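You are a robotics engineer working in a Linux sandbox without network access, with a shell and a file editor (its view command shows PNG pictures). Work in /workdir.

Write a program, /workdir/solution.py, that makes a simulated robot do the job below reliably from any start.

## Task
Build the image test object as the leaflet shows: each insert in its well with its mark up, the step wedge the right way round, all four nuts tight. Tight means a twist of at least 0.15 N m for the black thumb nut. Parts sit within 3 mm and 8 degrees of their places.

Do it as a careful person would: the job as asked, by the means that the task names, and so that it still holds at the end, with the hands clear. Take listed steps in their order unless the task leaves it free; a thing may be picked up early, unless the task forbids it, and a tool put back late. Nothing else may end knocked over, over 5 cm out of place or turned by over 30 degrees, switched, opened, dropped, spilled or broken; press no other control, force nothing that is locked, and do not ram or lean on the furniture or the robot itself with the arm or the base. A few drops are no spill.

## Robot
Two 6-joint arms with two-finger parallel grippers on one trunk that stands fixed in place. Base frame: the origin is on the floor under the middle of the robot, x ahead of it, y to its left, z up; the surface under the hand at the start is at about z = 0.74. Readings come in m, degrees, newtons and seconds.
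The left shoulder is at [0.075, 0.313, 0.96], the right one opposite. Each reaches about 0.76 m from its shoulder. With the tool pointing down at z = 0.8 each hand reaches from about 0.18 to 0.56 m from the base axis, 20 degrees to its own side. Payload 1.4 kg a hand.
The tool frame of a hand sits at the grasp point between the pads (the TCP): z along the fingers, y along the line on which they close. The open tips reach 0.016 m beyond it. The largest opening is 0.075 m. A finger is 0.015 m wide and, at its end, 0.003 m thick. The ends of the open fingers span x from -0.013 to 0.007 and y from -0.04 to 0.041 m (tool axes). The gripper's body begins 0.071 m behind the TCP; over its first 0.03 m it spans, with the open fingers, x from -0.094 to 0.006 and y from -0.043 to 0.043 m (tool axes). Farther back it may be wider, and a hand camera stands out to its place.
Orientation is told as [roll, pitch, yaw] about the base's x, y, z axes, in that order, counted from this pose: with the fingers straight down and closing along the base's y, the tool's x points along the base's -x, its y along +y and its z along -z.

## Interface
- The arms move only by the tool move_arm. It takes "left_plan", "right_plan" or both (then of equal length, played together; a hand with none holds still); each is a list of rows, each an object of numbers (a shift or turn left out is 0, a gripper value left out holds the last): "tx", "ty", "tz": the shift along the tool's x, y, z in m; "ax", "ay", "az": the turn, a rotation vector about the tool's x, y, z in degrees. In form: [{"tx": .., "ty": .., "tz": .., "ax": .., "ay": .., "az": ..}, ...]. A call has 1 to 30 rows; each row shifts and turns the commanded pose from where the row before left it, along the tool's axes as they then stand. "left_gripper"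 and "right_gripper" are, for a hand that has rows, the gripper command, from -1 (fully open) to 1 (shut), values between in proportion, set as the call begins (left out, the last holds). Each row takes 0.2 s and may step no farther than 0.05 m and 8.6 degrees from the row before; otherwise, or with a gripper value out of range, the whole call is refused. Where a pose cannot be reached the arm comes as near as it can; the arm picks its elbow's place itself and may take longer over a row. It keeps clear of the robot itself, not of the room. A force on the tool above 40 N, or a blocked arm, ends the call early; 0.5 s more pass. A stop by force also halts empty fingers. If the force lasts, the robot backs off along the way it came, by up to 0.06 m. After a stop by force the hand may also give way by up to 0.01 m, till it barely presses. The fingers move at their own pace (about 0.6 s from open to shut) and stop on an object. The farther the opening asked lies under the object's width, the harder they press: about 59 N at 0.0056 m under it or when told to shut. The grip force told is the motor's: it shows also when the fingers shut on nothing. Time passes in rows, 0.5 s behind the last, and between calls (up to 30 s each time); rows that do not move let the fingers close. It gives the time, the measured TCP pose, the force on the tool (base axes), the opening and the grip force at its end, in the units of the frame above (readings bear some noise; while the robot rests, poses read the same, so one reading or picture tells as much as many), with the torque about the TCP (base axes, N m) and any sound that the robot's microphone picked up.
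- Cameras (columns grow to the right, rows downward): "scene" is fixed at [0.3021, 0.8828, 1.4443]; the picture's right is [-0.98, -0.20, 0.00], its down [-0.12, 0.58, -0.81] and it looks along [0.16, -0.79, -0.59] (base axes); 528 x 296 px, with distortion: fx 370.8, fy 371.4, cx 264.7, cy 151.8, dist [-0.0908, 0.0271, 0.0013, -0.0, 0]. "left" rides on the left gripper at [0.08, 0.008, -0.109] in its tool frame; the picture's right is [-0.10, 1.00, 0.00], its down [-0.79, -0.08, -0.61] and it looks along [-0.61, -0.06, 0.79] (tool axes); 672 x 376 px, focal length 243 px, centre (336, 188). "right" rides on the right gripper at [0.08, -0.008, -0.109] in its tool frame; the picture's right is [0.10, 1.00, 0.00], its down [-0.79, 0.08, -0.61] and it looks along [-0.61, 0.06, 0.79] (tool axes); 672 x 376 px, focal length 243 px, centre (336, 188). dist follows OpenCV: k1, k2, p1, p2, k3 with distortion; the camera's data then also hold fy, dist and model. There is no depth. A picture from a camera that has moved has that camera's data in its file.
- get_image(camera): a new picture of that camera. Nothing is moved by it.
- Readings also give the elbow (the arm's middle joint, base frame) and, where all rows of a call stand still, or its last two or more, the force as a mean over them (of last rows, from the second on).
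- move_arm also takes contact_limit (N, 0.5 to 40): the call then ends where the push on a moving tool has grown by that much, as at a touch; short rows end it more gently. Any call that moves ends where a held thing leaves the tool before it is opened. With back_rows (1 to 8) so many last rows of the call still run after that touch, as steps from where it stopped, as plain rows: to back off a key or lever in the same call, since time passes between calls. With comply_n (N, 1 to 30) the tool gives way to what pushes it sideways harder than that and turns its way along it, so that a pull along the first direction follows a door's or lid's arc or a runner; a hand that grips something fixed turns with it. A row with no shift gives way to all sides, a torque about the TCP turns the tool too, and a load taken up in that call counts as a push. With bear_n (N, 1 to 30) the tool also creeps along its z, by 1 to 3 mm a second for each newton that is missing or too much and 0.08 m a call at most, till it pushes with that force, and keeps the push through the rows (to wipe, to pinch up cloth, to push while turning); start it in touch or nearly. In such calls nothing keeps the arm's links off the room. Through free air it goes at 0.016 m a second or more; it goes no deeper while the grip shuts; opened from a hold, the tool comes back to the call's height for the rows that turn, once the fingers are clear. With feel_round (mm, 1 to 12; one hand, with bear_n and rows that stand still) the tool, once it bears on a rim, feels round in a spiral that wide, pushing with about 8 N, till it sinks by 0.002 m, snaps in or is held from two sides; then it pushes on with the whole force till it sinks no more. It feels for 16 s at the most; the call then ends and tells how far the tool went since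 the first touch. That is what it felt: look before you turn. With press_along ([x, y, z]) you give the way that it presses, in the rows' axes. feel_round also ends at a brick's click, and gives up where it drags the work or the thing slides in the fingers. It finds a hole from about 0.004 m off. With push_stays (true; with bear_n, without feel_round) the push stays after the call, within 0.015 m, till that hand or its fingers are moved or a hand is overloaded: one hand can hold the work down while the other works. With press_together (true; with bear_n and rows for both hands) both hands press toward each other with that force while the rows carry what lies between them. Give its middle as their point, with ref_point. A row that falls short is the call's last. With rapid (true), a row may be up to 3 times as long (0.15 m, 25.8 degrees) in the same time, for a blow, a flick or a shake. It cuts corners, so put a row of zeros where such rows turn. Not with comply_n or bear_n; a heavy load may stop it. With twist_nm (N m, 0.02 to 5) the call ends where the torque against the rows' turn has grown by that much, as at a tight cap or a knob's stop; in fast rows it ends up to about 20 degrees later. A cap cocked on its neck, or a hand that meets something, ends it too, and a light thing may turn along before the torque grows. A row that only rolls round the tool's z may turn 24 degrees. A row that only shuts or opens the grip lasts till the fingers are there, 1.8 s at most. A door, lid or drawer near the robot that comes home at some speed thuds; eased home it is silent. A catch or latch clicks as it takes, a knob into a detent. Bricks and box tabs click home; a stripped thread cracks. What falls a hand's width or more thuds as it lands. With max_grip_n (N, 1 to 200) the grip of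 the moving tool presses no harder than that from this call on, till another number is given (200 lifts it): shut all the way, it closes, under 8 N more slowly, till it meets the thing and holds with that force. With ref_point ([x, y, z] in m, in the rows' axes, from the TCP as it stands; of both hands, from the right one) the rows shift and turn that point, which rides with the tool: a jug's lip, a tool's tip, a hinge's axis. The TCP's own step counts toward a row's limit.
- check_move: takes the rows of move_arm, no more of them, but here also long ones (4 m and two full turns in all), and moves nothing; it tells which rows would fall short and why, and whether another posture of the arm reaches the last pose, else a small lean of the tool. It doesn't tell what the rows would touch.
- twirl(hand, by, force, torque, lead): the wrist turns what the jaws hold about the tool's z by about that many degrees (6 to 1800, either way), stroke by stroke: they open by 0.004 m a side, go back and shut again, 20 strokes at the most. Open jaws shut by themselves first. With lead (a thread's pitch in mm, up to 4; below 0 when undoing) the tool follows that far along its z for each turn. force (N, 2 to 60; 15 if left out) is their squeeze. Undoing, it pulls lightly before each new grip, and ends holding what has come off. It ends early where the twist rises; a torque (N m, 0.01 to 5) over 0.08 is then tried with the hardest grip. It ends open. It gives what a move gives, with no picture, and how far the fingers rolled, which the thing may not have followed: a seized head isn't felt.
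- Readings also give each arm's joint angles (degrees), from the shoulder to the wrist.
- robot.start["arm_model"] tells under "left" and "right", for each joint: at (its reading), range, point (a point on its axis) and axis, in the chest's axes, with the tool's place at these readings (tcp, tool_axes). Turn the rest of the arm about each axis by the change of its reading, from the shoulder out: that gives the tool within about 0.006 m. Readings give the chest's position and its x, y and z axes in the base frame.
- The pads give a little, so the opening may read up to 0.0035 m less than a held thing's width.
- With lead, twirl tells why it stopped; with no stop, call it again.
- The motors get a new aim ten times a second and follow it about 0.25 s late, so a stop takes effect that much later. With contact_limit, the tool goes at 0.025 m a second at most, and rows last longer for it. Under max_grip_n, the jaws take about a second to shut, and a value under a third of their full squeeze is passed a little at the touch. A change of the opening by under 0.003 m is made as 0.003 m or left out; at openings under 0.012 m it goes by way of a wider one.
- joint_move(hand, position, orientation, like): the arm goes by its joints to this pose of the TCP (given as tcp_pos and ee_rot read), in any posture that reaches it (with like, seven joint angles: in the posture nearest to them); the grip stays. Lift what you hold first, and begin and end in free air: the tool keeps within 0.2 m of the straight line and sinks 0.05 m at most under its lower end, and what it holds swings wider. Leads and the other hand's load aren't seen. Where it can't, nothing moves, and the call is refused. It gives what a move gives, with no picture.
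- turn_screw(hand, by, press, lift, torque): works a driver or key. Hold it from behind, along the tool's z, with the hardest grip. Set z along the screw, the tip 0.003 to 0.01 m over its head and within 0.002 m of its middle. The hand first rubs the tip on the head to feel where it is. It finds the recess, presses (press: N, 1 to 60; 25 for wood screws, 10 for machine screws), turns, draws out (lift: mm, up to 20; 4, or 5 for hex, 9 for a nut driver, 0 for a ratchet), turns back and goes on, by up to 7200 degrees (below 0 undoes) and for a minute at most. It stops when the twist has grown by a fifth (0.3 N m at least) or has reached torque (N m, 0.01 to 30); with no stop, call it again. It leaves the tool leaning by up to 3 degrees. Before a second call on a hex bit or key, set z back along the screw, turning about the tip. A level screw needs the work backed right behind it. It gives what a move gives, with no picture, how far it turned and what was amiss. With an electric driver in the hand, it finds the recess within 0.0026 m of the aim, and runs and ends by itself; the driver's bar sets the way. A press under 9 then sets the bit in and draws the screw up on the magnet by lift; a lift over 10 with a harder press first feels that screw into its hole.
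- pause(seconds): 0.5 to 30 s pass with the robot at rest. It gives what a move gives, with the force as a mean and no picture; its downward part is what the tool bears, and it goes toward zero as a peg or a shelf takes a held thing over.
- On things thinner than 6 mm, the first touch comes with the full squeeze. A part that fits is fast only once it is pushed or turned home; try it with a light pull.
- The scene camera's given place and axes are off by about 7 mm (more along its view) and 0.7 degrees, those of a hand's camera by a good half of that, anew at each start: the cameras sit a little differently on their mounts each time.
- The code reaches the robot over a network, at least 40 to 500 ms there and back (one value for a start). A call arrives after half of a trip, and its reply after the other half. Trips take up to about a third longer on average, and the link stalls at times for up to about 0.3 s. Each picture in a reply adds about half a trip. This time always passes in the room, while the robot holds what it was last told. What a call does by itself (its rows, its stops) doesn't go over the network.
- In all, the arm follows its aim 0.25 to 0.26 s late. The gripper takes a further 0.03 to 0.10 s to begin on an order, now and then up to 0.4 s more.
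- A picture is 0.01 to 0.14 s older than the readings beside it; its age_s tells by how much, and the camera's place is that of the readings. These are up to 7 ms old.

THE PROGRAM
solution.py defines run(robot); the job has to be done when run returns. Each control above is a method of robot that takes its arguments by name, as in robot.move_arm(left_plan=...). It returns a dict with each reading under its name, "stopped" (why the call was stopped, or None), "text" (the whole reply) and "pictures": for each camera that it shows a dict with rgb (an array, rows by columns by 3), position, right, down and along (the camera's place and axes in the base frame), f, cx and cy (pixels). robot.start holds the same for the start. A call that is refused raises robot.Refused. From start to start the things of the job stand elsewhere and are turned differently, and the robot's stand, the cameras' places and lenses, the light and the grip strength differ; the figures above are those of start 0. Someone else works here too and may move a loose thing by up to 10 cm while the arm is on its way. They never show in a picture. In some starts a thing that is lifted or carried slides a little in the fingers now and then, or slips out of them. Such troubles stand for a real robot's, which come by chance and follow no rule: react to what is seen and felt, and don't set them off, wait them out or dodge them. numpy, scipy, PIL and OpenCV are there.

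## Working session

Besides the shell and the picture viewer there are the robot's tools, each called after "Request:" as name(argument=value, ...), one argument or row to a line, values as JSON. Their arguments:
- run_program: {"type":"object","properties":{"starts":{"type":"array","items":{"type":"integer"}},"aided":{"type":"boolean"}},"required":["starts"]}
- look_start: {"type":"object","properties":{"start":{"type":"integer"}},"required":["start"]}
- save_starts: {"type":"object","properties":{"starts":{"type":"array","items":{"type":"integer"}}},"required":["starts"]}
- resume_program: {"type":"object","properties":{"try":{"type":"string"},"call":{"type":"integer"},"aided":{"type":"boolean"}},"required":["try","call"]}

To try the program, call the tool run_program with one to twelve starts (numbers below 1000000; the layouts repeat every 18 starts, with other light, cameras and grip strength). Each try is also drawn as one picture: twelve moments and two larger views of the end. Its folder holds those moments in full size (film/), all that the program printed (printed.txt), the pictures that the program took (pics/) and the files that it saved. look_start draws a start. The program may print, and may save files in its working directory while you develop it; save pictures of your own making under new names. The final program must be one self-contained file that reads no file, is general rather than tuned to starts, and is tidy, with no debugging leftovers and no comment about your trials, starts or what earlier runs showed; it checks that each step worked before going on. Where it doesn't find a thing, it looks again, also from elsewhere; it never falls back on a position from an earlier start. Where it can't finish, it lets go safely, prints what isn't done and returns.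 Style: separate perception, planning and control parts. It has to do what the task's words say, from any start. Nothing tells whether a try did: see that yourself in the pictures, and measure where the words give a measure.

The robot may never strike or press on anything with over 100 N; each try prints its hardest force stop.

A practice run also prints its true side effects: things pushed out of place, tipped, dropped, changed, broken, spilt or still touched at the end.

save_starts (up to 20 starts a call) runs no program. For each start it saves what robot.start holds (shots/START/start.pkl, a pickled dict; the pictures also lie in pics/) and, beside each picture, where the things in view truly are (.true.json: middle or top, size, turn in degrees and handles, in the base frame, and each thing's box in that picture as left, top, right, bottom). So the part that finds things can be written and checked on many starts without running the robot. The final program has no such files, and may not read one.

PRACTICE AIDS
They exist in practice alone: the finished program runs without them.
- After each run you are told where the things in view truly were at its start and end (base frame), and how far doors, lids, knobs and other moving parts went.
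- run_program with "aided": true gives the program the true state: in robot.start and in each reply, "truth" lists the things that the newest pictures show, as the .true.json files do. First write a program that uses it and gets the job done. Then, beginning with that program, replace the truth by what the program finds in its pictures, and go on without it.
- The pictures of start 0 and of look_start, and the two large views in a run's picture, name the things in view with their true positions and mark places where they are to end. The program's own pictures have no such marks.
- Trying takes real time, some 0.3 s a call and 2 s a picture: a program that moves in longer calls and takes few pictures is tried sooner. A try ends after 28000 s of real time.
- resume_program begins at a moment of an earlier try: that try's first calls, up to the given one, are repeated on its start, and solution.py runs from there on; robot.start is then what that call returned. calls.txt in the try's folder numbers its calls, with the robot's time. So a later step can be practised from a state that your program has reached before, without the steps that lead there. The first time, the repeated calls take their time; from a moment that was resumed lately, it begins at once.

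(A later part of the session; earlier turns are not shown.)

View /workdir/tmp/m.png

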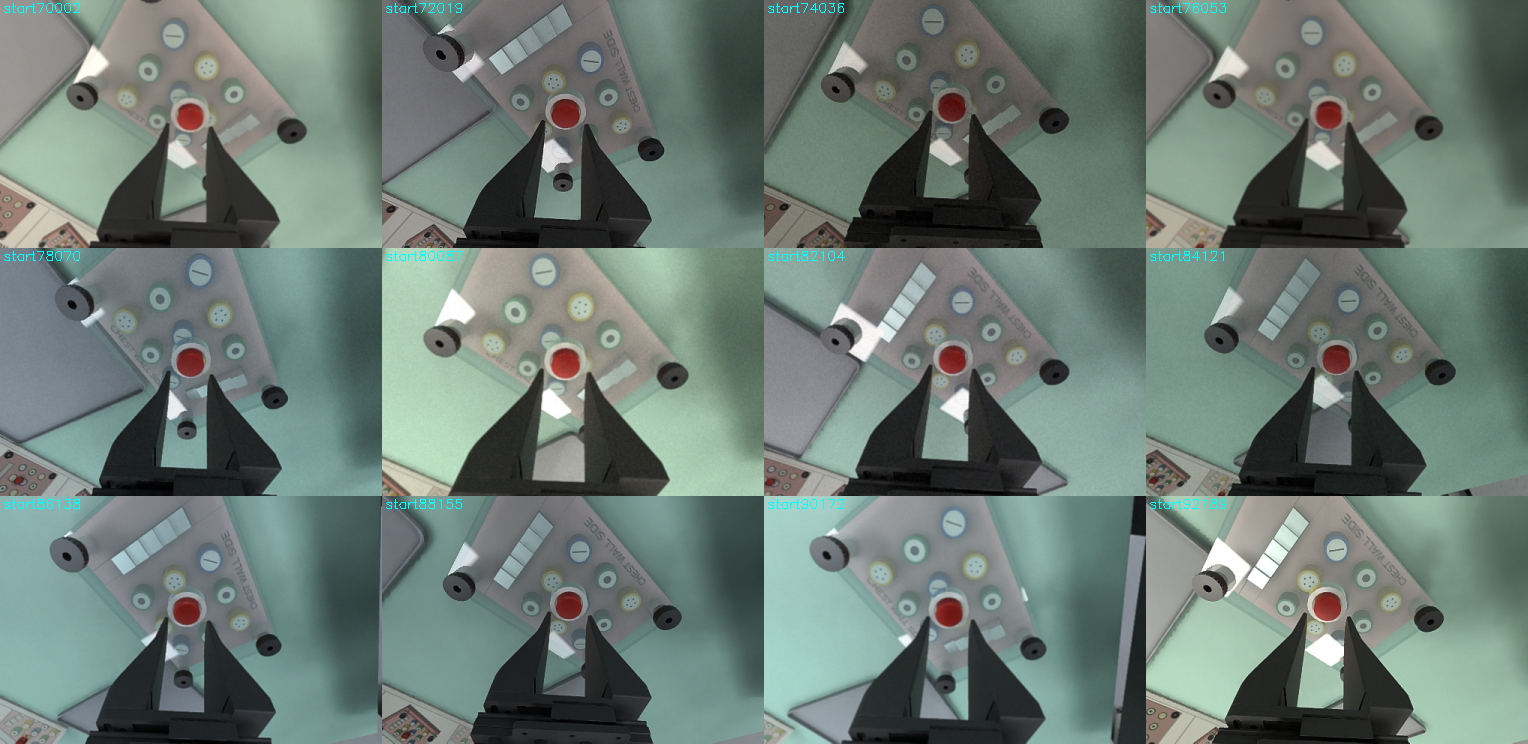

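```bash
cd /workdir && cat src/h_arm.py; cat build.py; ls tmp | tr '\n' ' '
```

```text
from g_plan import *
# ----------------------------------------------------------------------------
# Control: one arm
# ----------------------------------------------------------------------------

PARK = np.array([-25.0, 15, 90, 70, 90, 0])
GRIP_FORCE = 30


class Setback(Exception):
    """A step did not work."""


class OutOfReach(Setback):
    """An arm cannot take a pose."""


class Arm:
    """Moves an arm along joint paths, making up for the friction and the softness of its joints.

    lags holds how far each joint trails its command, going down and going up. held is the part
    in the fingers and grip its pose in the tool frame.
    """

    def __init__(self, robot, hand):
        self.robot, self.hand, self.model = robot, hand, ArmModel(robot.start, hand)
        self.lags = np.array([[-0.33, -0.7, -0.45, -0.35, -0.45, -0.42], [0.27, 0.7, 0.35, 0.4, 0.45, 0.42]])
        self.gains, self.held, self.grip = np.ones(3), None, None
        self.read(robot.start)
        self.anchor()

    def read(self, reply):
        """Takes the joints from a reply, refined by the tool pose, which is told more finely."""
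        self.reply, self.width = reply, reply[self.hand + "_grip_width"]
        joints = np.array(reply[self.hand + "_joint angles"])[JOINTS]
        tool, jacobian = self.model.chain.jacobian(joints)
        weights = np.array([1000.0] * 3 + [1] * 3)
        system = np.vstack([jacobian * weights[:, None], np.eye(6)])
        wanted = np.r_[difference(read_pose(reply, self.hand), tool) * weights, np.zeros(6)]
        self.joints = joints + np.linalg.lstsq(system, wanted, rcond=None)[0]

    @property
    def tool(self):
        return self.model.tool(self.joints)

    @property
    def held_width(self):
        return self.held.kind.across(inverse(self.grip))

    @property
    def load(self):
        """The force that pulls the tool down."""
        return -self.reply[self.hand + "_contact_force"][2]

    def anchor(self):
        """Sets the commanded pose to the present one, so that it is known exactly."""
        reply, hand = self.reply, self.hand
        self.command, self.adrift = read_pose(reply, hand), False
        with contextlib.suppress(self.robot.Refused):
            self.read(self.robot.joint_move(hand=hand, position=list(reply[hand + "_tcp_pos"]),
                                            orientation=list(reply[hand + "_ee_rot"]),
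                                            like=list(reply[hand + "_joint angles"])))

    def commands(self, path, pushes, relax):
        """Joint commands that lead the path by friction and by the forces to be exerted.

        With relax they end where friction holds the joints from both sides. Also gives the way
        that each joint last went.
        """
        middle, band = self.lags.mean(0), np.diff(self.lags, axis=0)[0] / 2
        load = UP * (self.held.kind.weight if self.held else 0)
        commands, ways = [], np.zeros(6)
        for before, joints, push in zip([self.joints] + path, path, np.broadcast_to(pushes, (len(path), 3))):
            ways = np.where(np.abs(joints - before) > 0.01, np.sign(joints - before), ways)
            commands.append(joints + middle + band * ways + self.model.lean(joints, push + load))
        return commands + [commands[-1], commands[-1] - band * ways] * relax, ways

    def rows(self, commands, scale):
        """The rows for joint commands, rounded as the robot rounds them, with the poses they give."""
        rows, reached = [], self.command
        for joints in commands:
            start, goal = reached, self.model.chain.forward(joints)
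            whole = difference(goal, start)
            count = int(max(np.linalg.norm(whole[:3]) / 0.049, np.linalg.norm(whole[3:]) / 8.5) / scale) + 1
            for part in range(1, count + 1):
                step = inverse(reached) @ nudged(start, whole * part / count)
                shift, spin = np.round(step[:3, 3], 4), np.round(turn_of(step[:3, :3]), 2)
                reached = reached @ pose(shift, turn(spin))
                rows.append((dict(zip(("tx", "ty", "tz", "ax", "ay", "az"), np.r_[shift, spin].tolist())), reached))
        return rows

    def send(self, rows, width, **options):
        if width is not None:
            options[self.hand + "_gripper"] = float(np.clip(1 - 2 * width / OPEN, -1, 1))
        for first in range(0, len(rows), 30):
            plan, poses = zip(*rows[first:first + 30])
            try:
                self.read(self.robot.move_arm(**{self.hand + "_plan": list(plan)}, **options))
            except self.robot.Refused as refusal:
                raise Setback(f"a move was refused ({refusal})") from refusal
            self.command = poses[-1]
            if self.reply["stopped"] or "out of reach" in self.reply["text"]:
                self.command, self.adrift = read_pose(self.reply, self.hand), True
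                raise Setback((self.reply["stopped"] or self.out_of_reach()).split(";")[0])
        if self.held and not self.holds(self.held_width):
            raise Setback(f"the {self.held.kind.name} has left the fingers")

    def play(self, path, width=None, push=0.0, relax=True, free=False, **options):
        """Follows a joint path. From a path through free air it learns the joints' lags."""
        commands, ways = self.commands(path, push, relax)
        self.send(self.rows(commands, 3 if options.get("rapid") else 1), width, **options)
        if free:
            self.lags += 0.5 * np.clip(path[-1] - self.joints, -0.4, 0.4) * [ways < 0, ways > 0]

    def slide(self, *tools, pace=0.01, **options):
        """Goes straight from one tool pose to the next."""
        path = [self.joints]
        for tool in tools:
            path += line(self.model, path[-1], tool, pace) or self.out_of_reach()
        self.play(path[1:], **options)

    def rise(self, height):
        """Goes straight up, or by the shoulder alone where the arm cannot."""
        tool = self.tool
        swing = np.eye(6)[1] * math.degrees(height / self.model.distance(tool[:3, 3]))
        path = lift(self.model, self.joints, tool[2, 3] + height, 0.015)
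        self.play(path[1:] if path else [self.joints - swing * share for share in eased(height / 0.015)])

    def trace(self, tools, **options):
        """Goes through tool poses, one to a row."""
        self.play(follow(self.model, self.joints, tools) or self.out_of_reach(), **options)

    def press(self, tools, depths, **options):
        """Goes through tool poses and bears straight down on each, as if to go so much deeper."""
        give = self.model.chain.jacobian(self.joints)[1][2] @ self.model.lean(self.joints, UP)
        self.trace(tools, push=np.outer(depths, -UP / give), relax=False, **options)

    def twist(self, tools, depth, torque, **options):
        """Presses through tool poses that turn what the fingers hold; tells whether that resisted with a torque."""
        try:
            self.press(tools, depth, twist_nm=torque, **options)
        except Setback as setback:
            if "torque grew" in str(setback):
                return True
            raise
        return False

    def travel(self, goal, blocks, width=None):
        """Goes over all blocks to some joint angles or to a tool pose."""
        joints = goal if goal.ndim == 1 else self.model.solve(goal)
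        if joints is None:
            self.out_of_reach()
        if self.adrift:
            self.anchor()
        points = hand_points(round(max(self.width, width or 0), 2))
        if self.held:
            points = np.vstack([points, apply(self.grip, self.held.kind.bulk)])
        self.play(route(self.model, self.joints, joints, points, blocks), width, free=True)

    def out_of_reach(self):
        raise OutOfReach(f"the {self.hand} arm does not reach there")

    def holds(self, width):
        return abs(self.width + 0.001 - width) < 0.0035

    def close(self, force=GRIP_FORCE):
        self.send([({"tz": 0.0}, self.command)], 0.0, max_grip_n=force)

    def release(self, width):
        """Stops pressing on what the fingers hold, then opens them."""
        self.held = None
        self.play([self.joints], relax=False)
        self.send([({"tz": 0.0}, self.command)], width)

    def picture(self):
        return self.robot.get_image(camera=self.hand)["pictures"][self.hand]

    def look(self, picture=None):
        view = View(picture or self.picture(), self.model.camera(self.joints), self.gains)
        return view.without([apply(self.tool, solid) for solid in hand_solids(self.width)], 3)

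    def tune_camera(self):
        """Finds the camera's colour cast and its place on the hand; tells whether the fingers showed."""
        picture = self.picture()
        self.gains = self.gains * colour_gains(self.look(picture))
        return self.model.find_fingers([self.robot.start["pictures"][self.hand], picture], self.width)

    def find_held(self, view):
        """Corrects the grip by how the held part shows; returns the view without that part."""
        kind, frame = self.held.kind, self.tool @ self.grip
        axes = turn((0, 0, bearing(self.tool[:3, 1]) - 90))
        trials = [(Sighting(view, kind, guess, [0.0007, 0.0005, 0.0025, 0.5, kind.sway, 3], axes=axes,
                            start=shifted(guess, axes @ (x, 0, z))), 1.2 if guess is frame else 1)
                  for guess in [frame] + kind.slips(frame) for x, z in box((0, 0.002, -0.002), (0, -0.003, -0.006))]
        best, _ = max(trials, key=lambda trial: trial[0].score * trial[1])
        if best.quality > 0.5:
            self.grip = inverse(self.tool) @ kind.turned_like(best.pose, frame)
        return view.without([] if kind is COVER else [apply(self.tool @ self.grip, kind.corners)], 2)
"""build.py final|dev: writes solution.py"""
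import sys,glob,re,shutil
if sys.argv[1]=='dev': shutil.copy('/workdir/tmp/dev_solution.py','/workdir/solution.py'); sys.exit()
parts=[re.sub(r'^from \w_\w+ import \*\n','',open(f).read(),flags=re.M).strip('\n') for f in sorted(glob.glob('/workdir/src/?_*.py'))]
open('/workdir/solution.py','w').write(open('/workdir/src/head.txt').read()+'\n\n\n'.join(parts)+'\n')
__pycache__ a1.py a10.py a11.py a12.py a13.py a14.py a15.py a16.py a17.py a18.py a19.py a2.py a20.py a3.py a4.py a5.py a6.py a7.py a8.py a9.py an.py an2.py an3.py b1.py b2.py b3.py b4.py b5.py b6.py ba.py c1.py cal.pkl cal2.pkl cal3.pkl cfg.json cfg_chaos.json cfg_x.json ck.py dev_solution.py e1.py e10.py e11.py e12.py e13.py e14.py e15.py e16.py e17.py e18.py e19.py e2.py e20.py e21.py e22.py e23.py e24.py e25.py e26.py e27.py e28.py e29.py e3.py e30.py e31.py e32.py e4.py e5.py e6.py e7.py ed.py f1.py fit1.py fit3.pkl fz.py g1.py g10.py g11.py g12.py g13.py g2.pkl g2.py g3.py g4.py g5.py g6.py g7.py g8.py g9.py h1.py h2.py h3.py h4.py h5.py h6.py h7.py h_arm_old.py l1.py l2.py lf.py lf2.py lf3.py m.png m2.png mk.py n1.py n2.py n3.py n4.py n5.py n6.py n7.py o1 o1.txt o2 o2.txt ov.py p1.py p2.py p3.py p4.py p5.py p6.py q1.py q2.py q3.py q4.py q5.py q6.py q7.py rect.py s0_left.png s0_right.png s0_scene.png s1.txt s2.txt scenes_a.png scenes_b.png search.py solution_032.py solution_052.py src_029 src_030 src_031 src_035 src_037 src_044 src_049 src_052 src_old survey_exp.py synth.py t1.py t2.py t3.py t4.py t5.py t6.py t7.py t8.py tips.py u1.py u2.py u3.py u4.py v1.py v2.py v3.py views.pkl w1.py w2.py w3.py w4.py w5.py w6.py w7.py w8.py w9.py wedge.pkl wedge_fail.pkl wheld.txt wres.pkl x1.py x2.py x3.py x4.py x5.py x9.py y1.py y2.py z1.py 
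```

```bash
cd /workdir && cat ev sl r; python3 build.py dev && cat solution.py; cp tmp/solution_052.py solution.py; cat src/f_model.py
```

```text
#!/bin/sh
# ev RUN_startN from [width]: events only
awk -F'[[ ]' -v a=${2:-0} '$2>=a' /workdir/runs/$1/dev.txt | grep -E "CHAOS|PRINT|STOPPED|SOUND|grasp [1-9][0-9]|THREADED F" | grep -v "torque grew\|chaos drop" | sed 's/  */ /g; s/\[ /[/g; s/ \]/]/g; s/ insert//; s/ [0-9]*s\]/]/; s/PRINT Trying again://; s/array//; s/ ,/,/g' | awk '{k=$0; sub(/^[^]]*]/,"",k); if(k!=p && k!=q)print; q=p; p=k}' | cut -c1-${3:-110}
#!/bin/sh
# sl RUN from to [width]: slice of the dev log
awk -F'[[ ]' -v a=$2 -v b=$3 '$2>=a && $2<=b' /workdir/runs/$1/dev.txt | sed 's/<fill//; s/  */ /g; s/\[ /[/g; s/ \]/]/g; s/ insert//; s/ [0-9]*s\]/]/' | grep -v "release\|<let_go\|torque grew" | cut -c1-${4:-130}
#!/bin/sh
cd /workdir; python3 -c "import sys; sys.path[:0]=['/workdir','/workdir/src']; sys.argv=sys.argv[1:]; exec(open('tmp/'+sys.argv[0]+'.py').read())" "$@"
import sys, glob, json, traceback; sys.path[:0]=['/workdir','/workdir/src']
import devlog
from devlog import *
def run(robot):
    C=json.load(open('/workdir/tmp/cfg.json')); robot=Spy(robot); first=0
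    if C.get('run'):
        first=C['ck']; job=restore(glob.glob('/workdir/runs/%s*/ck%02d.pkl'%(C['run'],first))[0],robot)
    else: job=Job(robot)
    JOB[0]=job
    if 'drops' in C: chaos_plan(robot,C)
    try:
        if C.get('script'): exec(open('/workdir/tmp/'+C['script']+'.py').read(),dict(globals(),job=job,robot=robot)); return
        for k,step in list(enumerate(job.steps()))[first:C.get('stop',99)]:
            chaos_step(job,k); step(); checkpoint(job,k+1)
        if C.get('probe'): probe(job)
    except Exception as e:
        note(traceback.format_exc()); print('FAILED',repr(e))
    finally:
        if not C.get('stop') and not C.get('script'): job.withdraw(); final(job)
        save(start=robot.start)
from e_bench import *
# ----------------------------------------------------------------------------
# Perception: the arms as they truly are
# ----------------------------------------------------------------------------

STIFFNESS = np.radians([80.0, 80, 80, 10, 10, 10])
OPEN = 0.075
CAMERA_BOX = box((0.064, 0.096), (-0.026, 0.026), (-0.128, -0.092))


def hand_solids(width):
    """The gripper at an opening as convex solids, in the tool frame."""
    solids = [box((-0.094, 0.006), (-0.046, 0.046), (-0.11, -0.062))]
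    for side in (1, -1):
        tip, knee, root = (box((back, 0.006), side * (width / 2 + np.array([0, thick])), (z,))
                           for z, back, thick in ((0.016, -0.005, 0.0024), (-0.006, -0.023, 0.0063),
                                                  (-0.068, -0.072, 0.028)))
        solids += [np.stack(ends, 1).reshape(8, 3) for ends in ((tip, knee), (knee, root))]
    return solids


def finger_shape(width):
    """The outline of the finger tips as the hand's camera sees it."""
    lines = (((6, 2.7, 14), (6, 5.9, -4), (0, 1, 0), 1.5), ((4, 0.1, 16), (-3, 0.1, 16), (0, -1, 0), 1.5),
             ((-8, -0.2, 12.5), (-24, -0.2, -8), (0, -1, 0), 3), ((6, 0.5, 14.7), (6, 1.5, 14.7), UP, 0.3))
    rows = []
    for mirror in (np.ones(3), np.array([1, -1, 1])):
        for *ends, outward, spacing in lines:
            first, last = (np.array(ends) / 1000 + (0, width / 2, 0)) * mirror
            rows.append(line_edges(first, last, outward * mirror, BLACK, spacing / 1000))
    return lambda eye: np.vstack(rows)


def read_pose(reply, hand):
    roll, pitch, yaw = reply[hand + "_ee_rot"]
    rotation = turn((0, 0, yaw)) @ turn((0, pitch, 0)) @ turn((roll, 0, 0)) @ TOOL_DOWN
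    return pose(reply[hand + "_tcp_pos"], rotation)


class ArmModel:
    """An arm's chain with its errors: joint offsets, a drift of the readings, the base's shift
    and tilt, the fingers' shift and the camera's turn."""

    SPREADS = np.repeat([0.7, 1.5, 3, 1.5, 0.012, 0.012, 0.7, 0.0015, 0.5], [1, 2, 2, 1, 3, 3, 2, 3, 3])
    DRIFT_WEIGHTS = np.array([57.3] * 3 + [8.0] * 3)

    def __init__(self, start, hand):
        self.chain = Chain(start, hand)
        self.side = 1 if hand == "left" else -1
        self.shoulder = self.chain.points[0]
        picture = start["pictures"][hand]
        axes = orthonormal(np.array([picture["right"], picture["down"], picture["along"]]).T)
        self.seen_mount = inverse(read_pose(start, hand)) @ pose(picture["position"], axes)
        self.known, self.misfit = [], 0.0
        self.adjust(np.zeros(len(self.SPREADS)))

    def adjust(self, errors):
        self.errors = errors
        self.offsets, self.drift, shift, tilt, fingers, camera = np.split(errors, [6, 9, 12, 14, 17])
        self.base = pose(self.shoulder + shift, turn((*tilt, 0))) @ pose(-self.shoulder)
        self.fingers = pose(fingers)
        self.mount = pose(rotation=turn(camera)) @ self.seen_mount

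    def find_fingers(self, pictures, width):
        """Places the camera on the hand by where the finger tips show; tells whether they did."""
        views = [View(picture, self.seen_mount) for picture in pictures]
        fit = Fit(views, finger_shape(width), np.eye(4), [0.004] * 3 + [0.4] * 3, (14, 12, 9, 6, 4, 2.5, 2))
        if fit.quality > 0.6:
            self.seen_mount = inverse(fit.pose) @ self.seen_mount
            self.adjust(self.errors)
        return fit.quality > 0.6

    def bend(self, true_joints):
        """How far the joints truly stand from their readings."""
        slopes = self.chain.jacobian(true_joints)[1] * self.DRIFT_WEIGHTS[:, None]
        drift = np.r_[self.drift, 0, 0, 0] * self.DRIFT_WEIGHTS
        return self.offsets + slopes.T @ np.linalg.solve(slopes @ slopes.T + 0.045 ** 2 * np.eye(6), drift)

    def tool(self, joints):
        true_joints = joints + self.offsets
        for _ in range(5):
            true_joints = joints + self.bend(true_joints)
        return self.base @ self.chain.forward(true_joints) @ self.fingers

    def camera(self, joints):
        return self.tool(joints) @ self.mount

    def azimuth(self, point):
        return bearing(point[:2] - self.shoulder[:2])

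    def distance(self, points):
        return np.linalg.norm(points[..., :2] - self.shoulder[:2], axis=-1)

    def solve(self, goal, seed=None, elbow=17, margin=2):
        """Joint readings that put the tool at goal with the elbow bent; None if there are none."""
        if seed is None:
            azimuth = self.azimuth(goal[:3, 3])
            roll = wrap(bearing(goal[:3, 1]) - 90 - azimuth)
            if abs(roll) > 130:
                return None
            seed = np.array([-self.side * azimuth, 45, 70, 60, 90, self.side * roll])
        true_joints = self.chain.solve(inverse(self.base) @ goal @ inverse(self.fingers), seed + self.offsets)
        if true_joints is None:
            return None
        joints = true_joints - self.bend(true_joints)
        both, (low, high) = np.array([joints, true_joints]), self.chain.limits.T
        within = (both > low + margin).all() and (both < high - margin).all()
        return joints if within and both[:, 2].min() > elbow else None

    def lean(self, joints, force):
        """How far the soft joints must be aimed past their place to exert a force at the tool."""
        return np.degrees(self.chain.jacobian(joints + self.offsets)[1][:3].T @ force) / STIFFNESS

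    def calibrate(self, sightings, anchor):
        """Adjusts the errors so that all sightings agree; returns where the plate lay in the new ones.

        A sighting holds the joints, the plate's pose in the camera and that pose's deviation.
        known pairs the earlier ones with where the plate lay, and anchor tells that for the new ones, if it can.
        """
        count, (joints, seen, _) = len(self.SPREADS), sightings[-1]
        guess = levelled(self.camera(joints) @ seen, PLATE_TOP)

        def unpack(values):
            self.adjust(values[:count] * self.SPREADS)
            x, y, yaw = values[count:]
            return nudged(guess, np.array([x / 1000, y / 1000, 0, 0, 0, yaw])) if anchor is None else anchor

        def misfits(values):
            pairs = self.known + list(zip(sightings, itertools.repeat(unpack(values))))
            return np.concatenate([difference(self.camera(joints) @ seen, plate)
                                   / np.hypot(2 * deviation, [0.0008] * 3 + [0.2] * 3)
                                   for (joints, seen, deviation), plate in pairs] + [values[:count]])

        first = np.r_[self.errors / self.SPREADS, np.zeros(3)]
        result = least_squares(misfits, first + 1e-3, loss="soft_l1", f_scale=2, ftol=1e-3, max_nfev=15)
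        self.misfit = result.fun[-count - 6 * len(sightings):-count].std()
        return unpack(result.x)
```

```bash
cd /workdir && wc -l devlog.py && cat devlog.py | cut -c1-220; ls runs | tail -60 | tr '\n' ' '
```

```text
169 devlog.py
"""Development-only logging and checkpoints."""
import pickle, time, sys, os, cv2, numpy as np
from i_job import *
import i_job
np.set_printoptions(precision=1,suppress=True,linewidth=200)
LOG=[]; MOVES=[]; CALLS=[0]; LAST={}; MM=np.array([1e3]*3+[1]*3); TXT=open('dev.txt','a',buffering=1)
NAMES={'fibre':BLUE,'speck':YELLOW,'mass':GREEN,'spacer':SPACER,'nut':NUT,'plug':PLUG,'wedge':WEDGE,'cover':COVER}
def kind_of(t): return next((k for n,k in NAMES.items() if n in t['name']),None)
def note(*a): print('[%d %.0fs]'%(CALLS[0],LAST.get('clock',0)),*a,file=TXT)
class Spy:
    def __init__(s,r): s.r=r; s.start=r.start; s.Refused=r.Refused
    def __getattr__(s,n):
        f=getattr(s.r,n)
        def g(**k):
            CALLS[0]+=1; d=f(**k); LAST[n]=d
            if 'clock' in d: LAST['clock']=d['clock']
            if n!='get_image': MOVES.append(dict(call=CALLS[0],n=n,tag=tag(4,5),k={a:(len(b) if 'plan' in a else b) for a,b in k.items()},d={a:b for a,b in d.items() if a not in('pictures','truth')}))
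            if d.get('stopped'): note('STOPPED',d['stopped'])
            if 'heard' in d.get('text','').lower() or 'sound' in d.get('text','').lower(): note('SOUND',[l for l in d['text'].splitlines() if 'heard' in l.lower() or 'sound' in l.lower()])
            return d
        return g
def tag(skip,n=2):
    f=sys._getframe(1); out=[]
    while f:
        if f.f_code.co_filename.endswith(('i_job.py','h_arm.py')): out.append(f.f_code.co_name)
        f=f.f_back
    return '<'.join(out[:n])
def wrap_method(cls,name,after,before=None):
    old=getattr(cls,name)
    def new(s,*a,**k):
        b=before(s,*a,**k) if before else None
        r=old(s,*a,**k); after(s,r,b,*a,**k); return r
    setattr(cls,name,new)
def after_look(s,v,b,*a):
    d=LAST['get_image']; v.index=len(LOG)
    LOG.append(dict(tag=tag(1),h=s.hand,q=s.joints,w=s.width,png=cv2.imencode('.png',d['pictures'][s.hand]['rgb'])[1],f=v.focal,cam=v.camera,tool=s.tool,gains=s.gains,errors=s.model.errors,truth=d.get('truth'),call=CALLS
wrap_method(Arm,'look',after_look)
JOB=[None]
def truth_plate():
    for t in LAST['get_image'].get('truth') or []:
        if 'insert plate' in t['name']: LAST['tp']=flat_pose(*t['centre'][:2],PLATE_TOP,t['yaw'])
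    return LAST.get('tp')
def after_track(s,f,b,v,*a):
    tp=truth_plate(); LOG[-1]['fit']=f and f.pose
    note(' plate',tag(1),f and 'n%d q%.2f'%(f.support,f.quality),f and b is not None and 'd'+str(difference(f.pose,b)*MM),f and tp is not None and 'err'+str(difference(f.pose,tp)*MM) or '')
wrap_method(Bench,'track_plate',after_track,lambda s,*a:s.plate)
def after_confirm(s,ok,b,v,p):
    T=[t for t in LAST['get_image'].get('truth') or [] if kind_of(t) is p.kind]
    note(' confirm',p.kind.name,ok,'d',difference(p.pose,b)*MM,'err',min([(p.pose[:3,3]-t['centre'])*1e3 for t in T],key=np.linalg.norm,default=None))
wrap_method(Bench,'confirm',after_confirm,lambda s,v,p:p.pose)
BS=[None]
import h_arm,e_bench
def bs(*a,**k): BS[0]=best_sighting(*a,**k); return BS[0]
h_arm.best_sighting=bs; e_bench.best_sighting=bs
def sg(): return 'q%.2f c%.2f s%.2f'%(BS[0].quality,BS[0].colour,BS[0].share)
class Sg(Sighting):
    def __init__(s,*a,**k):
        Sighting.__init__(s,*a,**k)
        if BS[0] is None or s.score>BS[0].score: BS[0]=s
h_arm.Sighting=Sg
def before_held(s,v): BS[0]=None; return s.grip
def after_held(s,r,b,v): LOG[-1]['grip2']=s.grip; note(' held',sg(),'d',difference(s.grip,b)*MM)
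wrap_method(Arm,'find_held',after_held,before_held)
def after_height(s,h,b,v,seat):
    y='' if h is None or not seat.kind.symmetry else 'yaw %.1f'%wrap(yaw_of(h),seat.kind.symmetry); h=None if h is None else h[2,3]
    tp=truth_plate(); e=''
    T=[t for t in LAST['get_image'].get('truth') or [] if kind_of(t) is seat.kind]
    if T and tp is not None:
        e=min([difference(inverse(tp)@flat_pose(*t['centre'],t['yaw']),seat.frame)*MM for t in T],key=lambda d:np.linalg.norm(d[:3])); e[5]=wrap(e[5],seat.kind.symmetry or 1e-3); e=e[[0,1,2,5]]
    note(' height',h and '%.1f'%(h*1e3),y,sg(),'true',e)
wrap_method(Bench,'lodging',after_height)
def after_play(s,r,b,path,*a,**k):
    t=tag(1,3); FR.append(dict(t=t,h=s.hand,path=np.array([b[1]]+path),lags=b[0],q=s.joints,k=k,load=s.held and s.held.kind.weight))
    if 'look_at' in t or 'park' in t: return
    if ('screw' in t or 'press<put' in t) and s.held and s.held.kind is NUT and os.path.exists('/workdir/tmp/drift'): drift(s)
    note('  move',t,len(path),'miss',difference(s.tool,s.model.tool(path[-1]))*MM,'w%.1f'%(s.width*1e3),'z%.1f'%(s.tool[2,3]*1e3))
FR=[]
def drift(arm):
    arm.look(); tp=truth_plate(); T=LAST['get_image'].get('truth') or []; ch=['  .']*6
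    for t in T:
        for i,s in enumerate(leaflet()[:6]):
            if kind_of(t) is s.kind and np.linalg.norm(apply(inverse(tp),t['centre'])-s.frame[:3,3])<.005: ch[i]='%3d'%round(wrap(t['yaw']-yaw_of(tp),s.kind.symmetry))
    note('  drift',*ch,'plate',tp[:2,3]*1e3,round(yaw_of(tp)),'F',arm.reply[arm.hand+'_contact_force'])
wrap_method(Arm,'play',after_play,lambda s,*a,**k:(s.lags.copy(),s.joints))
wrap_method(Arm,'close',lambda s,r,b,*a:note('  close w%.1f'%(s.width*1e3),s.reply[s.hand+'_gripper_force']))
def contact(s,arm,seat,tool,*a): note('  CONTACT',seat.kind.name,'%.1f'%((arm.tool[2,3]-tool(seat.depth)[2,3])*1e3),'off',(arm.tool-tool())[:2,3]*1e3)
wrap_method(Job,'sink',lambda s,r,b,arm,seat,tool:note('  SUNK',r,(arm.tool-tool())[:3,3]*1e3),contact)
wrap_method(Job,'search',lambda s,r,b,k,n:note('searched',k.name,[(p.pose[:3,3]*100,round(lean_of(p.pose)),round(p.evidence,1)) for p in s.bench.likeliest(k)]))
i_job.print=lambda *a:note('PRINT',*a)
wrap_method(Job,'pull_tight',lambda s,r,b,arm,f:note('TIGHT strokes',sum('twist_nm' in m['k'] for m in MOVES)))
wrap_method(Job,'screw',lambda s,r,b,*a:note('THREADED',r),contact)
wrap_method(Job,'tour',lambda s,r,b,arm:note('tour',arm.hand,len(r),'misfit %.2f'%arm.model.misfit,arm.model.errors/arm.model.SPREADS))
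def cg(*a):
    c=(choose_grasp if len(a)==5 else choose_righting)(*a); note('grasp',round(lean_of(a[2].pose)),a[2].kind.name,a[2].pose[:3,3]*100,c and ('RL'[c[0].side>0],round(180-lean_of(c[1])),c[2] is not None and c[2][:2,3]*100)
i_job.choose_grasp=cg; i_job.choose_righting=cg
class P(pickle.Pickler):
    def persistent_id(s,o):
        if isinstance(o,Kind) and o in KINDS: return 'K%d'%KINDS.index(o)
        if isinstance(o,Spy): return 'R'
class U(pickle.Unpickler):
    def persistent_load(s,i): return s.robot if i=='R' else KINDS[int(i[1:])]
def checkpoint(job,k):
    keep={p:p.views for p in job.bench.parts}
    for p in keep: p.views=[]
    with open('ck%02d.pkl'%k,'wb') as f: P(f).dump((job,CALLS[0]))
    for p in keep: p.views=keep[p]
    note('CHECKPOINT',k,'call',CALLS[0],'cpu %.0f'%time.process_time())
def restore(path,robot):
    u=U(open(path,'rb')); u.robot=robot; job,CALLS[0]=u.load(); b=job.bench; n=[b.seats.index(x) for x in b.filled]; b.seats=leaflet(); b.filled=[b.seats[i] for i in n]; job.done=list(b.filled)
    for a in job.arms.values():
        a.adrift=True; m=a.model
        if not hasattr(m,'known'): m.known=[(s,levelled(m.camera(t[-1][0])@t[-1][1],PLATE_TOP)) for t in m.tours for s in t]
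    g=b.ground
    if not hasattr(g,'green'): d=g.__dict__; g.green,g.grey,g.seen=d.pop('bare')*1,d.pop('tray')*1,g.seen*1
    job.berth=getattr(job,'berth',b.plate if n else None)
    for p in b.parts: p.doubts=getattr(p,'doubts',0); p.seat=None
    if max([p.evidence for p in b.parts],default=0)>20:
        for p in b.parts: p.evidence/=50
        for k in KINDS:
            for p in [p for p in b.parts if p.kind is k and p not in b.likeliest(k)]: p.doubt()
    return job
C_OLD=[0]
def save(**k):
    pickle.dump(dict(log=[],moves=MOVES,fr=FR,**k),open('log.pkl','wb'))
    for i in range(0,len(LOG),60): pickle.dump(LOG[i:i+60],open('views%02d.pkl'%(i//60),'wb'))

def final(job):
    """true errors of all seats, from the newest truth of each"""
    out=[]
    for cam in ('scene',): LAST['get_image']=job.active.robot.get_image(camera=cam)
    note('DONE',len(job.done))
def probe(job):
    for seat in job.bench.seats[15:19]:
        frame,blocks=job.bench.plate@seat.frame,job.bench.blocks()
        arm=job.use(job.arms[min(job.arms,key=lambda m:stroke(m,frame,blocks)[0])])
        with job.at_nut(arm,seat,.5) as (_,frame,_):
            arm.close(200); t0=arm.tool; out=[]
            for a in (1,2,3,4,5,6,8,10,13,16):
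                arm.trace([rolls(t0,frame,a)[-1]]*2,relax=False); out.append('%.1f:%.2f'%(difference(arm.tool,t0)[5],-arm.reply[arm.hand+'_wrist_torque'][2]))
            note('PROBE',*out)

# ---- chaos: practice drops and plate moves
CH={'drops':set(),'move':None,'step':0,'rng':None}
def chaos_plan(robot,C):
    rng=CH['rng']=np.random.default_rng(int(robot.start['pictures']['scene']['rgb'].sum())+C.get('seed',0))
    CH['drops']={int(rng.choice(g)) for g in C['drops']}
    CH['move']=int(rng.choice(C['moves'])) if C.get('moves') else None
    note('CHAOS plan',CH['drops'],CH['move'])
_play=Arm.play
def chaos_play(s,path,*a,**k):
    if s.held and CH['step'] in CH['drops'] and len(path)>7 and tag(1,1)=='travel':
        CH['drops'].discard(CH['step']); cut=int(CH['rng'].integers(2,len(path)-2)); name=s.held.kind.name
        rows=s.rows(s.commands(path[:cut+2],0.,False)[0],1); s.send(rows[:cut],None); held,s.held=s.held,None
        s.send(rows[cut:],s.width+0.006); note('CHAOS drop',name,s.tool[:3,3]*100); s.close(); s.held=held
        raise Setback('chaos drop')
    return _play(s,path,*a,**k)
Arm.play=chaos_play
def chaos_step(job,k):
    CH['step']=k; b=job.bench; rng=CH['rng']
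    if k!=CH['move']: return
    p0=b.plate; start=np.r_[p0[:2,3],yaw_of(p0)]
    for _ in range(60):
        goal=start+np.r_[(rng.uniform(.05,.1)*heading(rng.uniform(0,360)))[:2],rng.uniform(-20,20)]
        pl=[start+(goal-start)*s for s in eased(9)]
        if goal[0]<.255 or b.room(carried(np.array(pl),PLATE_RIM)).min()<.008: continue
        c=choose_haul(b,job.arms,pl)
        if c and len(c[3])>=len(pl)-3: break
    else: return
    arm=job.use(job.arms[c[0]]); job.haul(arm,*c[1:]); note('CHAOS moved',difference(b.plate,p0)*MM,c[1].name); b.plate=p0
044_start11098 044_start12107 044_start2017 044_start3026 044_start4035 044_start5044 044_start6053 044_start7062 044_start8071 044_start9080 045_start11 046_start11098 046_start13116 046_start14125 046_start15134 046_start16143 046_start17152 046_start18161 046_start271828 046_start31415 046_start777 046_start8071 046_start999999 047_start14125 047_start15134 047_start17152 048_start20000 048_start20001 048_start20002 048_start20003 048_start20004 048_start20005 048_start20006 048_start20007 049_start40020 049_start42037 049_start44054 049_start46071 049_start48088 049_start50105 049_start52122 049_start54139 049_start56156 049_start58173 049_start60190 049_start62207 050_start46071 051_start46071 052_start70002 052_start72019 052_start74036 052_start76053 052_start78070 052_start80087 052_start82104 052_start84121 052_start86138 052_start88155 052_start90172 052_start92189 
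```

```bash
cd /workdir && ls tmp/drift 2>/dev/null; grep -l " drift" runs/*/dev.txt | tr '\n' ' '; for f in $(grep -l " drift" runs/*/dev.txt | head -4); do echo == $f; grep -E "drift|move (play<trace<press|play<slide<screw)|THREADED|CONTACT nut" $f | sed 's/  */ /g' | tail -44 | cut -c1-130; done | head -120; df -h /workdir | tail -1
```

```text
runs/033_start23/dev.txt runs/033_start24/dev.txt runs/034_start23/dev.txt runs/035_start23/dev.txt == runs/033_start23/dev.txt
[305 606s] drift -1 -1 0 0 0 0 plate [330. 6.] 100 F [-0.2, 0.8, 5.2]
[305 606s] CONTACT nut -1.5 off [0.7 2.7]
[307 610s] drift 3 3 1 2 4 16 plate [332. 5.] 99 F [-0.5, -2.7, 3.1]
[309 614s] drift 3 3 1 2 4 16 plate [332. 5.] 99 F [2.1, -0.5, 2.1]
[311 616s] drift 3 4 1 2 4 16 plate [332. 5.] 99 F [-1.6, 0.5, -4.9]
[313 617s] drift 3 4 1 2 4 16 plate [332. 5.] 99 F [-1.8, 0.2, -0.8]
[313 617s] THREADED True
[372 744s] drift 3 3 1 1 3 15 plate [333. 6.] 100 F [-1.1, -1.1, 6.2]
[372 744s] CONTACT nut -2.3 off [-1.8 0.4]
[374 749s] drift 3 3 1 1 3 15 plate [333. 6.] 100 F [-1.2, -3.2, 3.6]
[376 751s] drift 3 3 1 1 3 15 plate [333. 6.] 100 F [0.8, 1.0, 2.5]
[378 753s] drift 4 4 2 2 3 16 plate [333. 6.] 100 F [1.2, 1.2, -5.5]
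[380 755s] drift 4 4 2 2 3 16 plate [332. 6.] 100 F [-0.7, -1.1, 0.9]
[380 755s] THREADED True
[448 892s] drift 3 3 2 3 3 15 plate [333. 6.] 100 F [0.7, -0.7, 6.1]
[448 892s] CONTACT nut -3.5 off [-1.6 0.3]
[450 897s] drift 3 3 2 3 3 15 plate [333. 6.] 100 F [-1.3, -1.2, 3.8]
[452 900s] drift 3 3 2 3 3 15 plate [333. 6.] 100 F [2.7, 2.0, 2.7]
[454 902s] drift 3 3 2 3 3 15 plate [332. 5.] 100 F [0.3, 1.2, -4.6]
[456 904s] drift 3 3 2 3 3 15 plate [332. 5.] 100 F [0.6, -0.7, -0.1]
[456 904s] THREADED True
[525 1059s] drift 3 5 3 3 2 16 plate [332. 7.] 100 F [0.9, -1.1, 8.0]
[525 1059s] CONTACT nut -0.9 off [0.6 0.2]
[527 1064s] drift 3 5 3 3 2 16 plate [332. 7.] 100 F [3.1, -0.9, 1.6]
[529 1067s] drift 3 5 3 3 2 16 plate [332. 7.] 100 F [3.0, -3.5, 1.3]
[531 1069s] drift 3 5 3 3 2 16 plate [332. 7.] 100 F [-3.1, 2.6, -0.3]
[531 1069s] THREADED False
[537 1083s] drift 3 5 3 3 2 16 plate [332. 7.] 100 F [-1.4, 0.9, 8.3]
[537 1083s] CONTACT nut 2.0 off [-0.3 -0. ]
[539 1088s] drift 3 5 3 3 2 16 plate [332. 7.] 100 F [0.6, 0.4, 1.1]
[541 1091s] drift 3 5 3 3 2 16 plate [332. 7.] 100 F [2.7, -3.2, 1.4]
[543 1093s] drift 3 5 3 3 2 16 plate [332. 7.] 100 F [-0.4, 0.1, 0.5]
[543 1093s] THREADED False
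[549 1107s] drift 3 5 3 3 2 16 plate [332. 7.] 100 F [-1.9, 0.7, 8.6]
[549 1107s] CONTACT nut 0.8 off [-0.9 1.1]
[551 1112s] drift 3 5 3 3 2 16 plate [332. 7.] 100 F [1.9, -0.2, 1.1]
[553 1115s] drift 3 4 2 3 2 16 plate [333. 6.] 100 F [3.9, -3.8, 1.4]
[555 1117s] drift 3 4 3 3 2 16 plate [331. 7.] 101 F [0.3, -1.2, -5.4]
[557 1118s] drift 3 4 3 3 2 16 plate [331. 7.] 101 F [0.6, -0.6, 1.5]
[557 1118s] THREADED True
== runs/033_start24/dev.txt
[305 692s] drift 0 -1 -3 0 -2 -1 plate [338. -25.] -92 F [0.7, 1.3, 5.8]
[305 692s] CONTACT nut -1.3 off [-1.3 3.2]
[307 698s] drift 0 8 -7 1 -4 3 plate [337. -24.] -92 F [-0.3, -0.1, 2.1]
[309 701s] drift 0 8 -7 1 -4 3 plate [337. -24.] -92 F [3.9, 4.5, 1.6]
[311 704s] drift 0 8 -7 1 -3 3 plate [337. -25.] -92 F [0.4, 3.0, -3.3]
[313 706s] drift 0 8 -7 1 -3 3 plate [337. -25.] -92 F [1.1, 0.9, 1.1]
[313 706s] THREADED True
[378 860s] drift 0 11 -8 4 -4 3 plate [337. -24.] -92 F [-1.4, -0.7, 5.4]
[378 860s] CONTACT nut -0.8 off [ 0.7 -1. ]
[380 865s] drift 0 11 -8 4 -4 3 plate [337. -24.] -92 F [-0.8, -1.8, 3.4]
[382 869s] drift 0 11 -8 4 -4 3 plate [337. -24.] -92 F [3.6, 1.7, 2.3]
[384 872s] drift 0 11 -8 4 -4 3 plate [336. -25.] -93 F [1.8, 1.3, -5.6]
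[386 874s] drift 0 11 -8 4 -4 3 plate [336. -25.] -93 F [1.2, 0.0, 1.0]
[386 874s] THREADED True
[455 1046s] drift 0 11 -8 3 -4 3 plate [337. -24.] -92 F [0.4, 1.1, 7.9]
[455 1046s] CONTACT nut -0.7 off [-1.2 0.3]
[457 1051s] drift 0 11 -8 3 -4 3 plate [337. -24.] -92 F [-0.2, -0.3, 1.5]
[459 1055s] drift 0 11 -8 3 -4 3 plate [337. -24.] -92 F [3.0, -3.3, 0.8]
[461 1058s] drift 1 12 -8 4 -4 3 plate [336. -23.] -92 F [0.0, -0.4, -4.2]
[463 1060s] drift 1 12 -8 4 -4 3 plate [336. -23.] -92 F [0.5, -0.2, 0.9]
[463 1060s] THREADED True
[551 1275s] drift 0 11 -8 4 -4 3 plate [336. -24.] -92 F [-1.2, 0.4, 9.3]
[551 1275s] CONTACT nut -1.4 off [-0.6 1.5]
[553 1280s] drift 0 11 -8 4 -4 3 plate [336. -24.] -92 F [-0.3, -1.5, 3.3]
[555 1284s] drift 0 11 -8 4 -4 3 plate [336. -24.] -92 F [2.8, 2.1, 2.9]
[557 1287s] drift 0 12 -8 5 -4 3 plate [336. -26.] -92 F [-0.5, -0.5, -5.6]
[559 1289s] drift 0 11 -8 4 -4 3 plate [336. -26.] -92 F [2.0, 0.5, 0.4]
[559 1289s] THREADED True
== runs/034_start23/dev.txt
[306 606s] drift 0 0 1 -2 0 10 plate [330. 7.] 100 F [-0.5, -0.2, 4.9]
== runs/035_start23/dev.txt
[306 606s] drift -1 -1 0 0 0 0 plate [330. 6.] 100 F [-2.9, -1.6, 5.7]
[306 606s] CONTACT nut -2.4 off [-0.8 -0. ]
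[308 609s] drift -1 -1 . 0 0 0 plate [330. 6.] 100 F [3.7, 2.3, 3.4]
[310 612s] drift -1 -1 . 0 -1 0 plate [330. 6.] 100 F [-1.9, -0.4, -4.6]
[312 613s] drift -1 -1 . 0 -1 0 plate [330. 6.] 100 F [-0.8, -0.6, 1.4]
[312 613s] THREADED True
[371 741s] drift -1 -1 0 0 0 . plate [331. 8.] 101 F [-0.6, -4.6, 5.0]
[371 741s] CONTACT nut -1.2 off [-0.7 0.4]
[373 744s] drift -1 -1 . 0 0 1 plate [331. 8.] 101 F [2.3, 3.3, 3.2]
[375 746s] drift 0 0 . 0 0 1 plate [331. 7.] 101 F [0.0, 0.2, -4.1]
[377 747s] drift 0 0 . 0 0 1 plate [331. 7.] 101 F [1.8, 1.2, 2.3]
[377 747s] THREADED True
[444 883s] drift 0 -1 0 0 -1 2 plate [331. 8.] 101 F [0.4, -0.5, 7.5]
[444 883s] CONTACT nut -2.9 off [-2.1 1. ]
[446 886s] drift 0 -1 0 0 -1 2 plate [331. 8.] 101 F [3.4, 0.1, 5.4]
[448 888s] drift 0 -1 0 0 -1 2 plate [330. 7.] 101 F [0.4, 1.0, -6.3]
[450 890s] drift 0 -1 0 0 -1 2 plate [330. 7.] 101 F [0.5, -0.3, 2.6]
[450 890s] THREADED True
[521 1047s] drift 0 -2 1 0 0 . plate [331. 9.] 101 F [-1.4, 0.7, 6.9]
[521 1047s] CONTACT nut -0.1 off [-1.2 -1.9]
[523 1050s] drift 0 -2 1 0 0 -2 plate [331. 9.] 101 F [2.1, -0.6, 3.3]
[525 1052s] drift 0 -2 1 0 0 -2 plate [331. 9.] 101 F [-1.2, 2.2, 0.1]
[525 1052s] THREADED False
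[531 1066s] drift -1 -2 0 0 -2 . plate [332. 9.] 101 F [-0.5, 0.3, 8.0]
[531 1066s] CONTACT nut -0.6 off [-1.4 -0.6]
[533 1071s] drift 0 1 1 -1 -1 . plate [332. 11.] 100 F [4.6, -2.1, 3.2]
[535 1074s] drift 0 1 1 -1 -1 -4 plate [332. 11.] 100 F [3.8, -1.7, 2.1]
[537 1076s] drift 0 0 0 -2 -1 -5 plate [331. 11.] 101 F [2.1, -0.6, -5.0]
[539 1078s] drift 0 0 0 -2 -1 -5 plate [331. 11.] 101 F [-0.6, 2.0, 0.9]
[539 1078s] THREADED True
/dev/vda        252G   13G   69G  16% /
```

```bash
cd /workdir && grep -H "CHECKPOINT 16" runs/04[678]*/dev.txt | cut -c1-90; cat tmp/x9.py; grep -n "^NUT\|^class Kind" -A3 src/d_parts.py | cut -c1-160 | head -30; grep -n "def stroke" -A22 src/g_plan.py; grep -n "def rolls" -A8 src/g_plan.py; grep -n "def leaflet" -A22 src/*.py | cut -c1-170
```

```text
runs/046_start11098/dev.txt:[308 701s] CHECKPOINT 16 call 308 cpu 43
runs/046_start13116/dev.txt:[276 555s] CHECKPOINT 16 call 276 cpu 41
runs/046_start14125/dev.txt:[287 596s] CHECKPOINT 16 call 287 cpu 41
runs/046_start15134/dev.txt:[405 825s] CHECKPOINT 16 call 405 cpu 117
runs/046_start16143/dev.txt:[290 602s] CHECKPOINT 16 call 290 cpu 49
runs/046_start17152/dev.txt:[308 602s] CHECKPOINT 16 call 308 cpu 59
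runs/046_start18161/dev.txt:[289 586s] CHECKPOINT 16 call 289 cpu 55
runs/046_start271828/dev.txt:[280 549s] CHECKPOINT 16 call 280 cpu 41
runs/046_start31415/dev.txt:[291 594s] CHECKPOINT 16 call 291 cpu 41
runs/046_start777/dev.txt:[298 664s] CHECKPOINT 16 call 298 cpu 41
runs/046_start8071/dev.txt:[280 553s] CHECKPOINT 16 call 280 cpu 43
runs/046_start999999/dev.txt:[286 655s] CHECKPOINT 16 call 286 cpu 44
runs/047_start14125/dev.txt:[284 588s] CHECKPOINT 16 call 284 cpu 41
runs/047_start15134/dev.txt:[286 558s] CHECKPOINT 16 call 286 cpu 40
runs/047_start17152/dev.txt:[301 586s] CHECKPOINT 16 call 301 cpu 44
runs/048_start20000/dev.txt:[343 696s] CHECKPOINT 16 call 343 cpu 71
runs/048_start20001/dev.txt:[336 701s] CHECKPOINT 16 call 336 cpu 53
runs/048_start20002/dev.txt:[341 686s] CHECKPOINT 16 call 341 cpu 67
runs/048_start20003/dev.txt:[373 860s] CHECKPOINT 16 call 373 cpu 70
runs/048_start20004/dev.txt:[374 789s] CHECKPOINT 16 call 374 cpu 72
runs/048_start20005/dev.txt:[413 818s] CHECKPOINT 16 call 413 cpu 71
runs/048_start20006/dev.txt:[345 736s] CHECKPOINT 16 call 345 cpu 57
runs/048_start20007/dev.txt:[371 779s] CHECKPOINT 16 call 371 cpu 98
if not job.bench.filled:
    job.get_bearings()
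    for s in job.bench.seats[:9]: job.complete(s)
seat=job.bench.seats[9]; f=seat.frame; seat.frame=spun(f,180); job.complete(seat); note('CHAOS wedge reversed'); seat.frame=f; job.done.remove(seat)
job.complete(seat); job.withdraw()
55:class Kind:
56-    """What all kinds share. A part's frame is at half its height, with z up as it stands.
57-
58-    symmetry is the turn after which it looks the same (0: any), width what the fingers span,
--
365:NUT = Nut("nut", 0.0122, 0.014, 0.0045, GREY_HUE, BLACK, bore=0.003)
366-PLUG = Round("red plug", 0.012, 0.022, 0.0135, (0.87, 0.07, 0.06), (0, -0.6, -0.4), fillet=0.002)
367-WEDGE = Wedge("step wedge", 0.016, 0.028, 0.013)
368-COVER = Cover("cover", 0.036, 0.019, 0.0085)
173:def stroke(model, frame, blocks):
174-    """The effort of turning a nut at frame clockwise, and the hand's first and last yaw in that frame."""
175-    yaws = model.azimuth(frame[:3, 3]) - yaw_of(frame) + np.arange(108, -109, -12)
176-    gains = [1 - effort(model, frame @ grasp_pose(NUT, yaw, 0), NUT.width + 0.01, blocks) / 6 for yaw in yaws]
177-    gain, first, last = max((sum(gains[first:last + 1]), first, last)
178-                            for first, last in itertools.combinations(range(len(yaws)), 2))
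179-    return 8 * (1 - gain / len(yaws)) if gain > 3 else math.inf, yaws[first], yaws[last]
180-
181-
182-def seat_efforts(model, bench, seat, blocks):
183-    """The efforts of seating a part, by the tilt and the yaw with which it was taken."""
184-    kind, frame = seat.kind, bench.home(seat)
185-    if kind is NUT:
186-        return np.where(TILTS == 0, stroke(model, frame, blocks)[0], math.inf)[:, None] + np.zeros(len(YAWS))
187-    table = 1.5 * np.maximum(*(efforts(model, kind, shifted(frame, rise * UP), LEAVING, blocks, 0, kind.takes(YAWS))
188-                               for rise in (0, seat.depth)))
189-    return np.min([np.roll(table, -spin // YAWS[1], 1) for spin in spins(kind)], 0)
190-
191-
192-def free_spots(bench, kind, hands, near, but=None):
193-    """Bare spots of the table, well apart: first those near some points, handy for (arm, tilt) pairs and
194-    far from tall things."""
195-    spots = bench.ground.grid[::4, ::4].reshape(-1, 3)
62:def rolls(tool, frame, angle):
63-    """Tool poses that turn about a frame's z, in quick rows."""
64-    return [spun(frame, angle * share) @ inverse(frame) @ tool for share in eased(abs(angle) / 22)]
65-
66-
67-def sweep(model, start, goal):
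68-    """A smooth joint path that does not sag below the line between its ends."""
69-    tools = [model.tool(start + (goal - start) * share) for share in np.linspace(0, 1, 7)]
70-    steps = np.array([difference(after, before) for before, after in zip(tools, tools[1:])])
src/e_bench.py:24:def leaflet():
src/e_bench.py-25-    """The seats in the order of the leaflet's steps."""
src/e_bench.py-26-    wells = {BLUE: [(-1, 1), (0, 0), (1, -1)], YELLOW: [(0, 1), (1, 0), (-1, -1)], GREEN: [(1, 1), (-1, 0), (0, -1)]}
src/e_bench.py-27-    return ([Seat(kind, WELLS[well], -WELL_DEPTH, WELL_DEPTH, True) for kind in wells for well in wells[kind]]
src/e_bench.py-28-            + [Seat(WEDGE, SLOT, -WELL_DEPTH, WELL_DEPTH, True)]
src/e_bench.py-29-            + [Seat(SPACER, stud, 0, STUD_HEIGHT) for stud in STUDS]
src/e_bench.py-30-            + [Seat(COVER, (0, 0), SPACER.height, STUD_HEIGHT - SPACER.height)]
src/e_bench.py-31-            + [Seat(NUT, stud, COVER_TOP, STUD_HEIGHT - COVER_TOP) for stud in STUDS]
src/e_bench.py-32-            + [Seat(PLUG, (0, 0), COVER_TOP, COVER.height - COVER.sheet, True)])
src/e_bench.py-33-
src/e_bench.py-34-
src/e_bench.py-35-class Part:
src/e_bench.py-36-    """A loose part as it is remembered. It has a seat only while it sits badly in one."""
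src/e_bench.py-37-
src/e_bench.py-38-    def __init__(self, kind, frame, evidence=0.0, seat=None):
src/e_bench.py-39-        self.kind, self.pose, self.evidence, self.seat = kind, frame, evidence, seat
src/e_bench.py-40-        self.range, self.views, self.doubts = math.inf, [], 0
src/e_bench.py-41-
src/e_bench.py-42-    def update(self, sighting):
src/e_bench.py-43-        """Takes the pose of the nearest or newest sighting, after all views have judged its rivals."""
src/e_bench.py-44-        self.evidence += sighting.colour * sighting.quality * (1.5 * sighting.quality - 0.5)
src/e_bench.py-45-        if sighting.range < max(1.15 * self.range, 0.2):
src/e_bench.py-46-            self.pose, self.range = self.kind.turned_like(sighting.pose, self.pose), sighting.range
```

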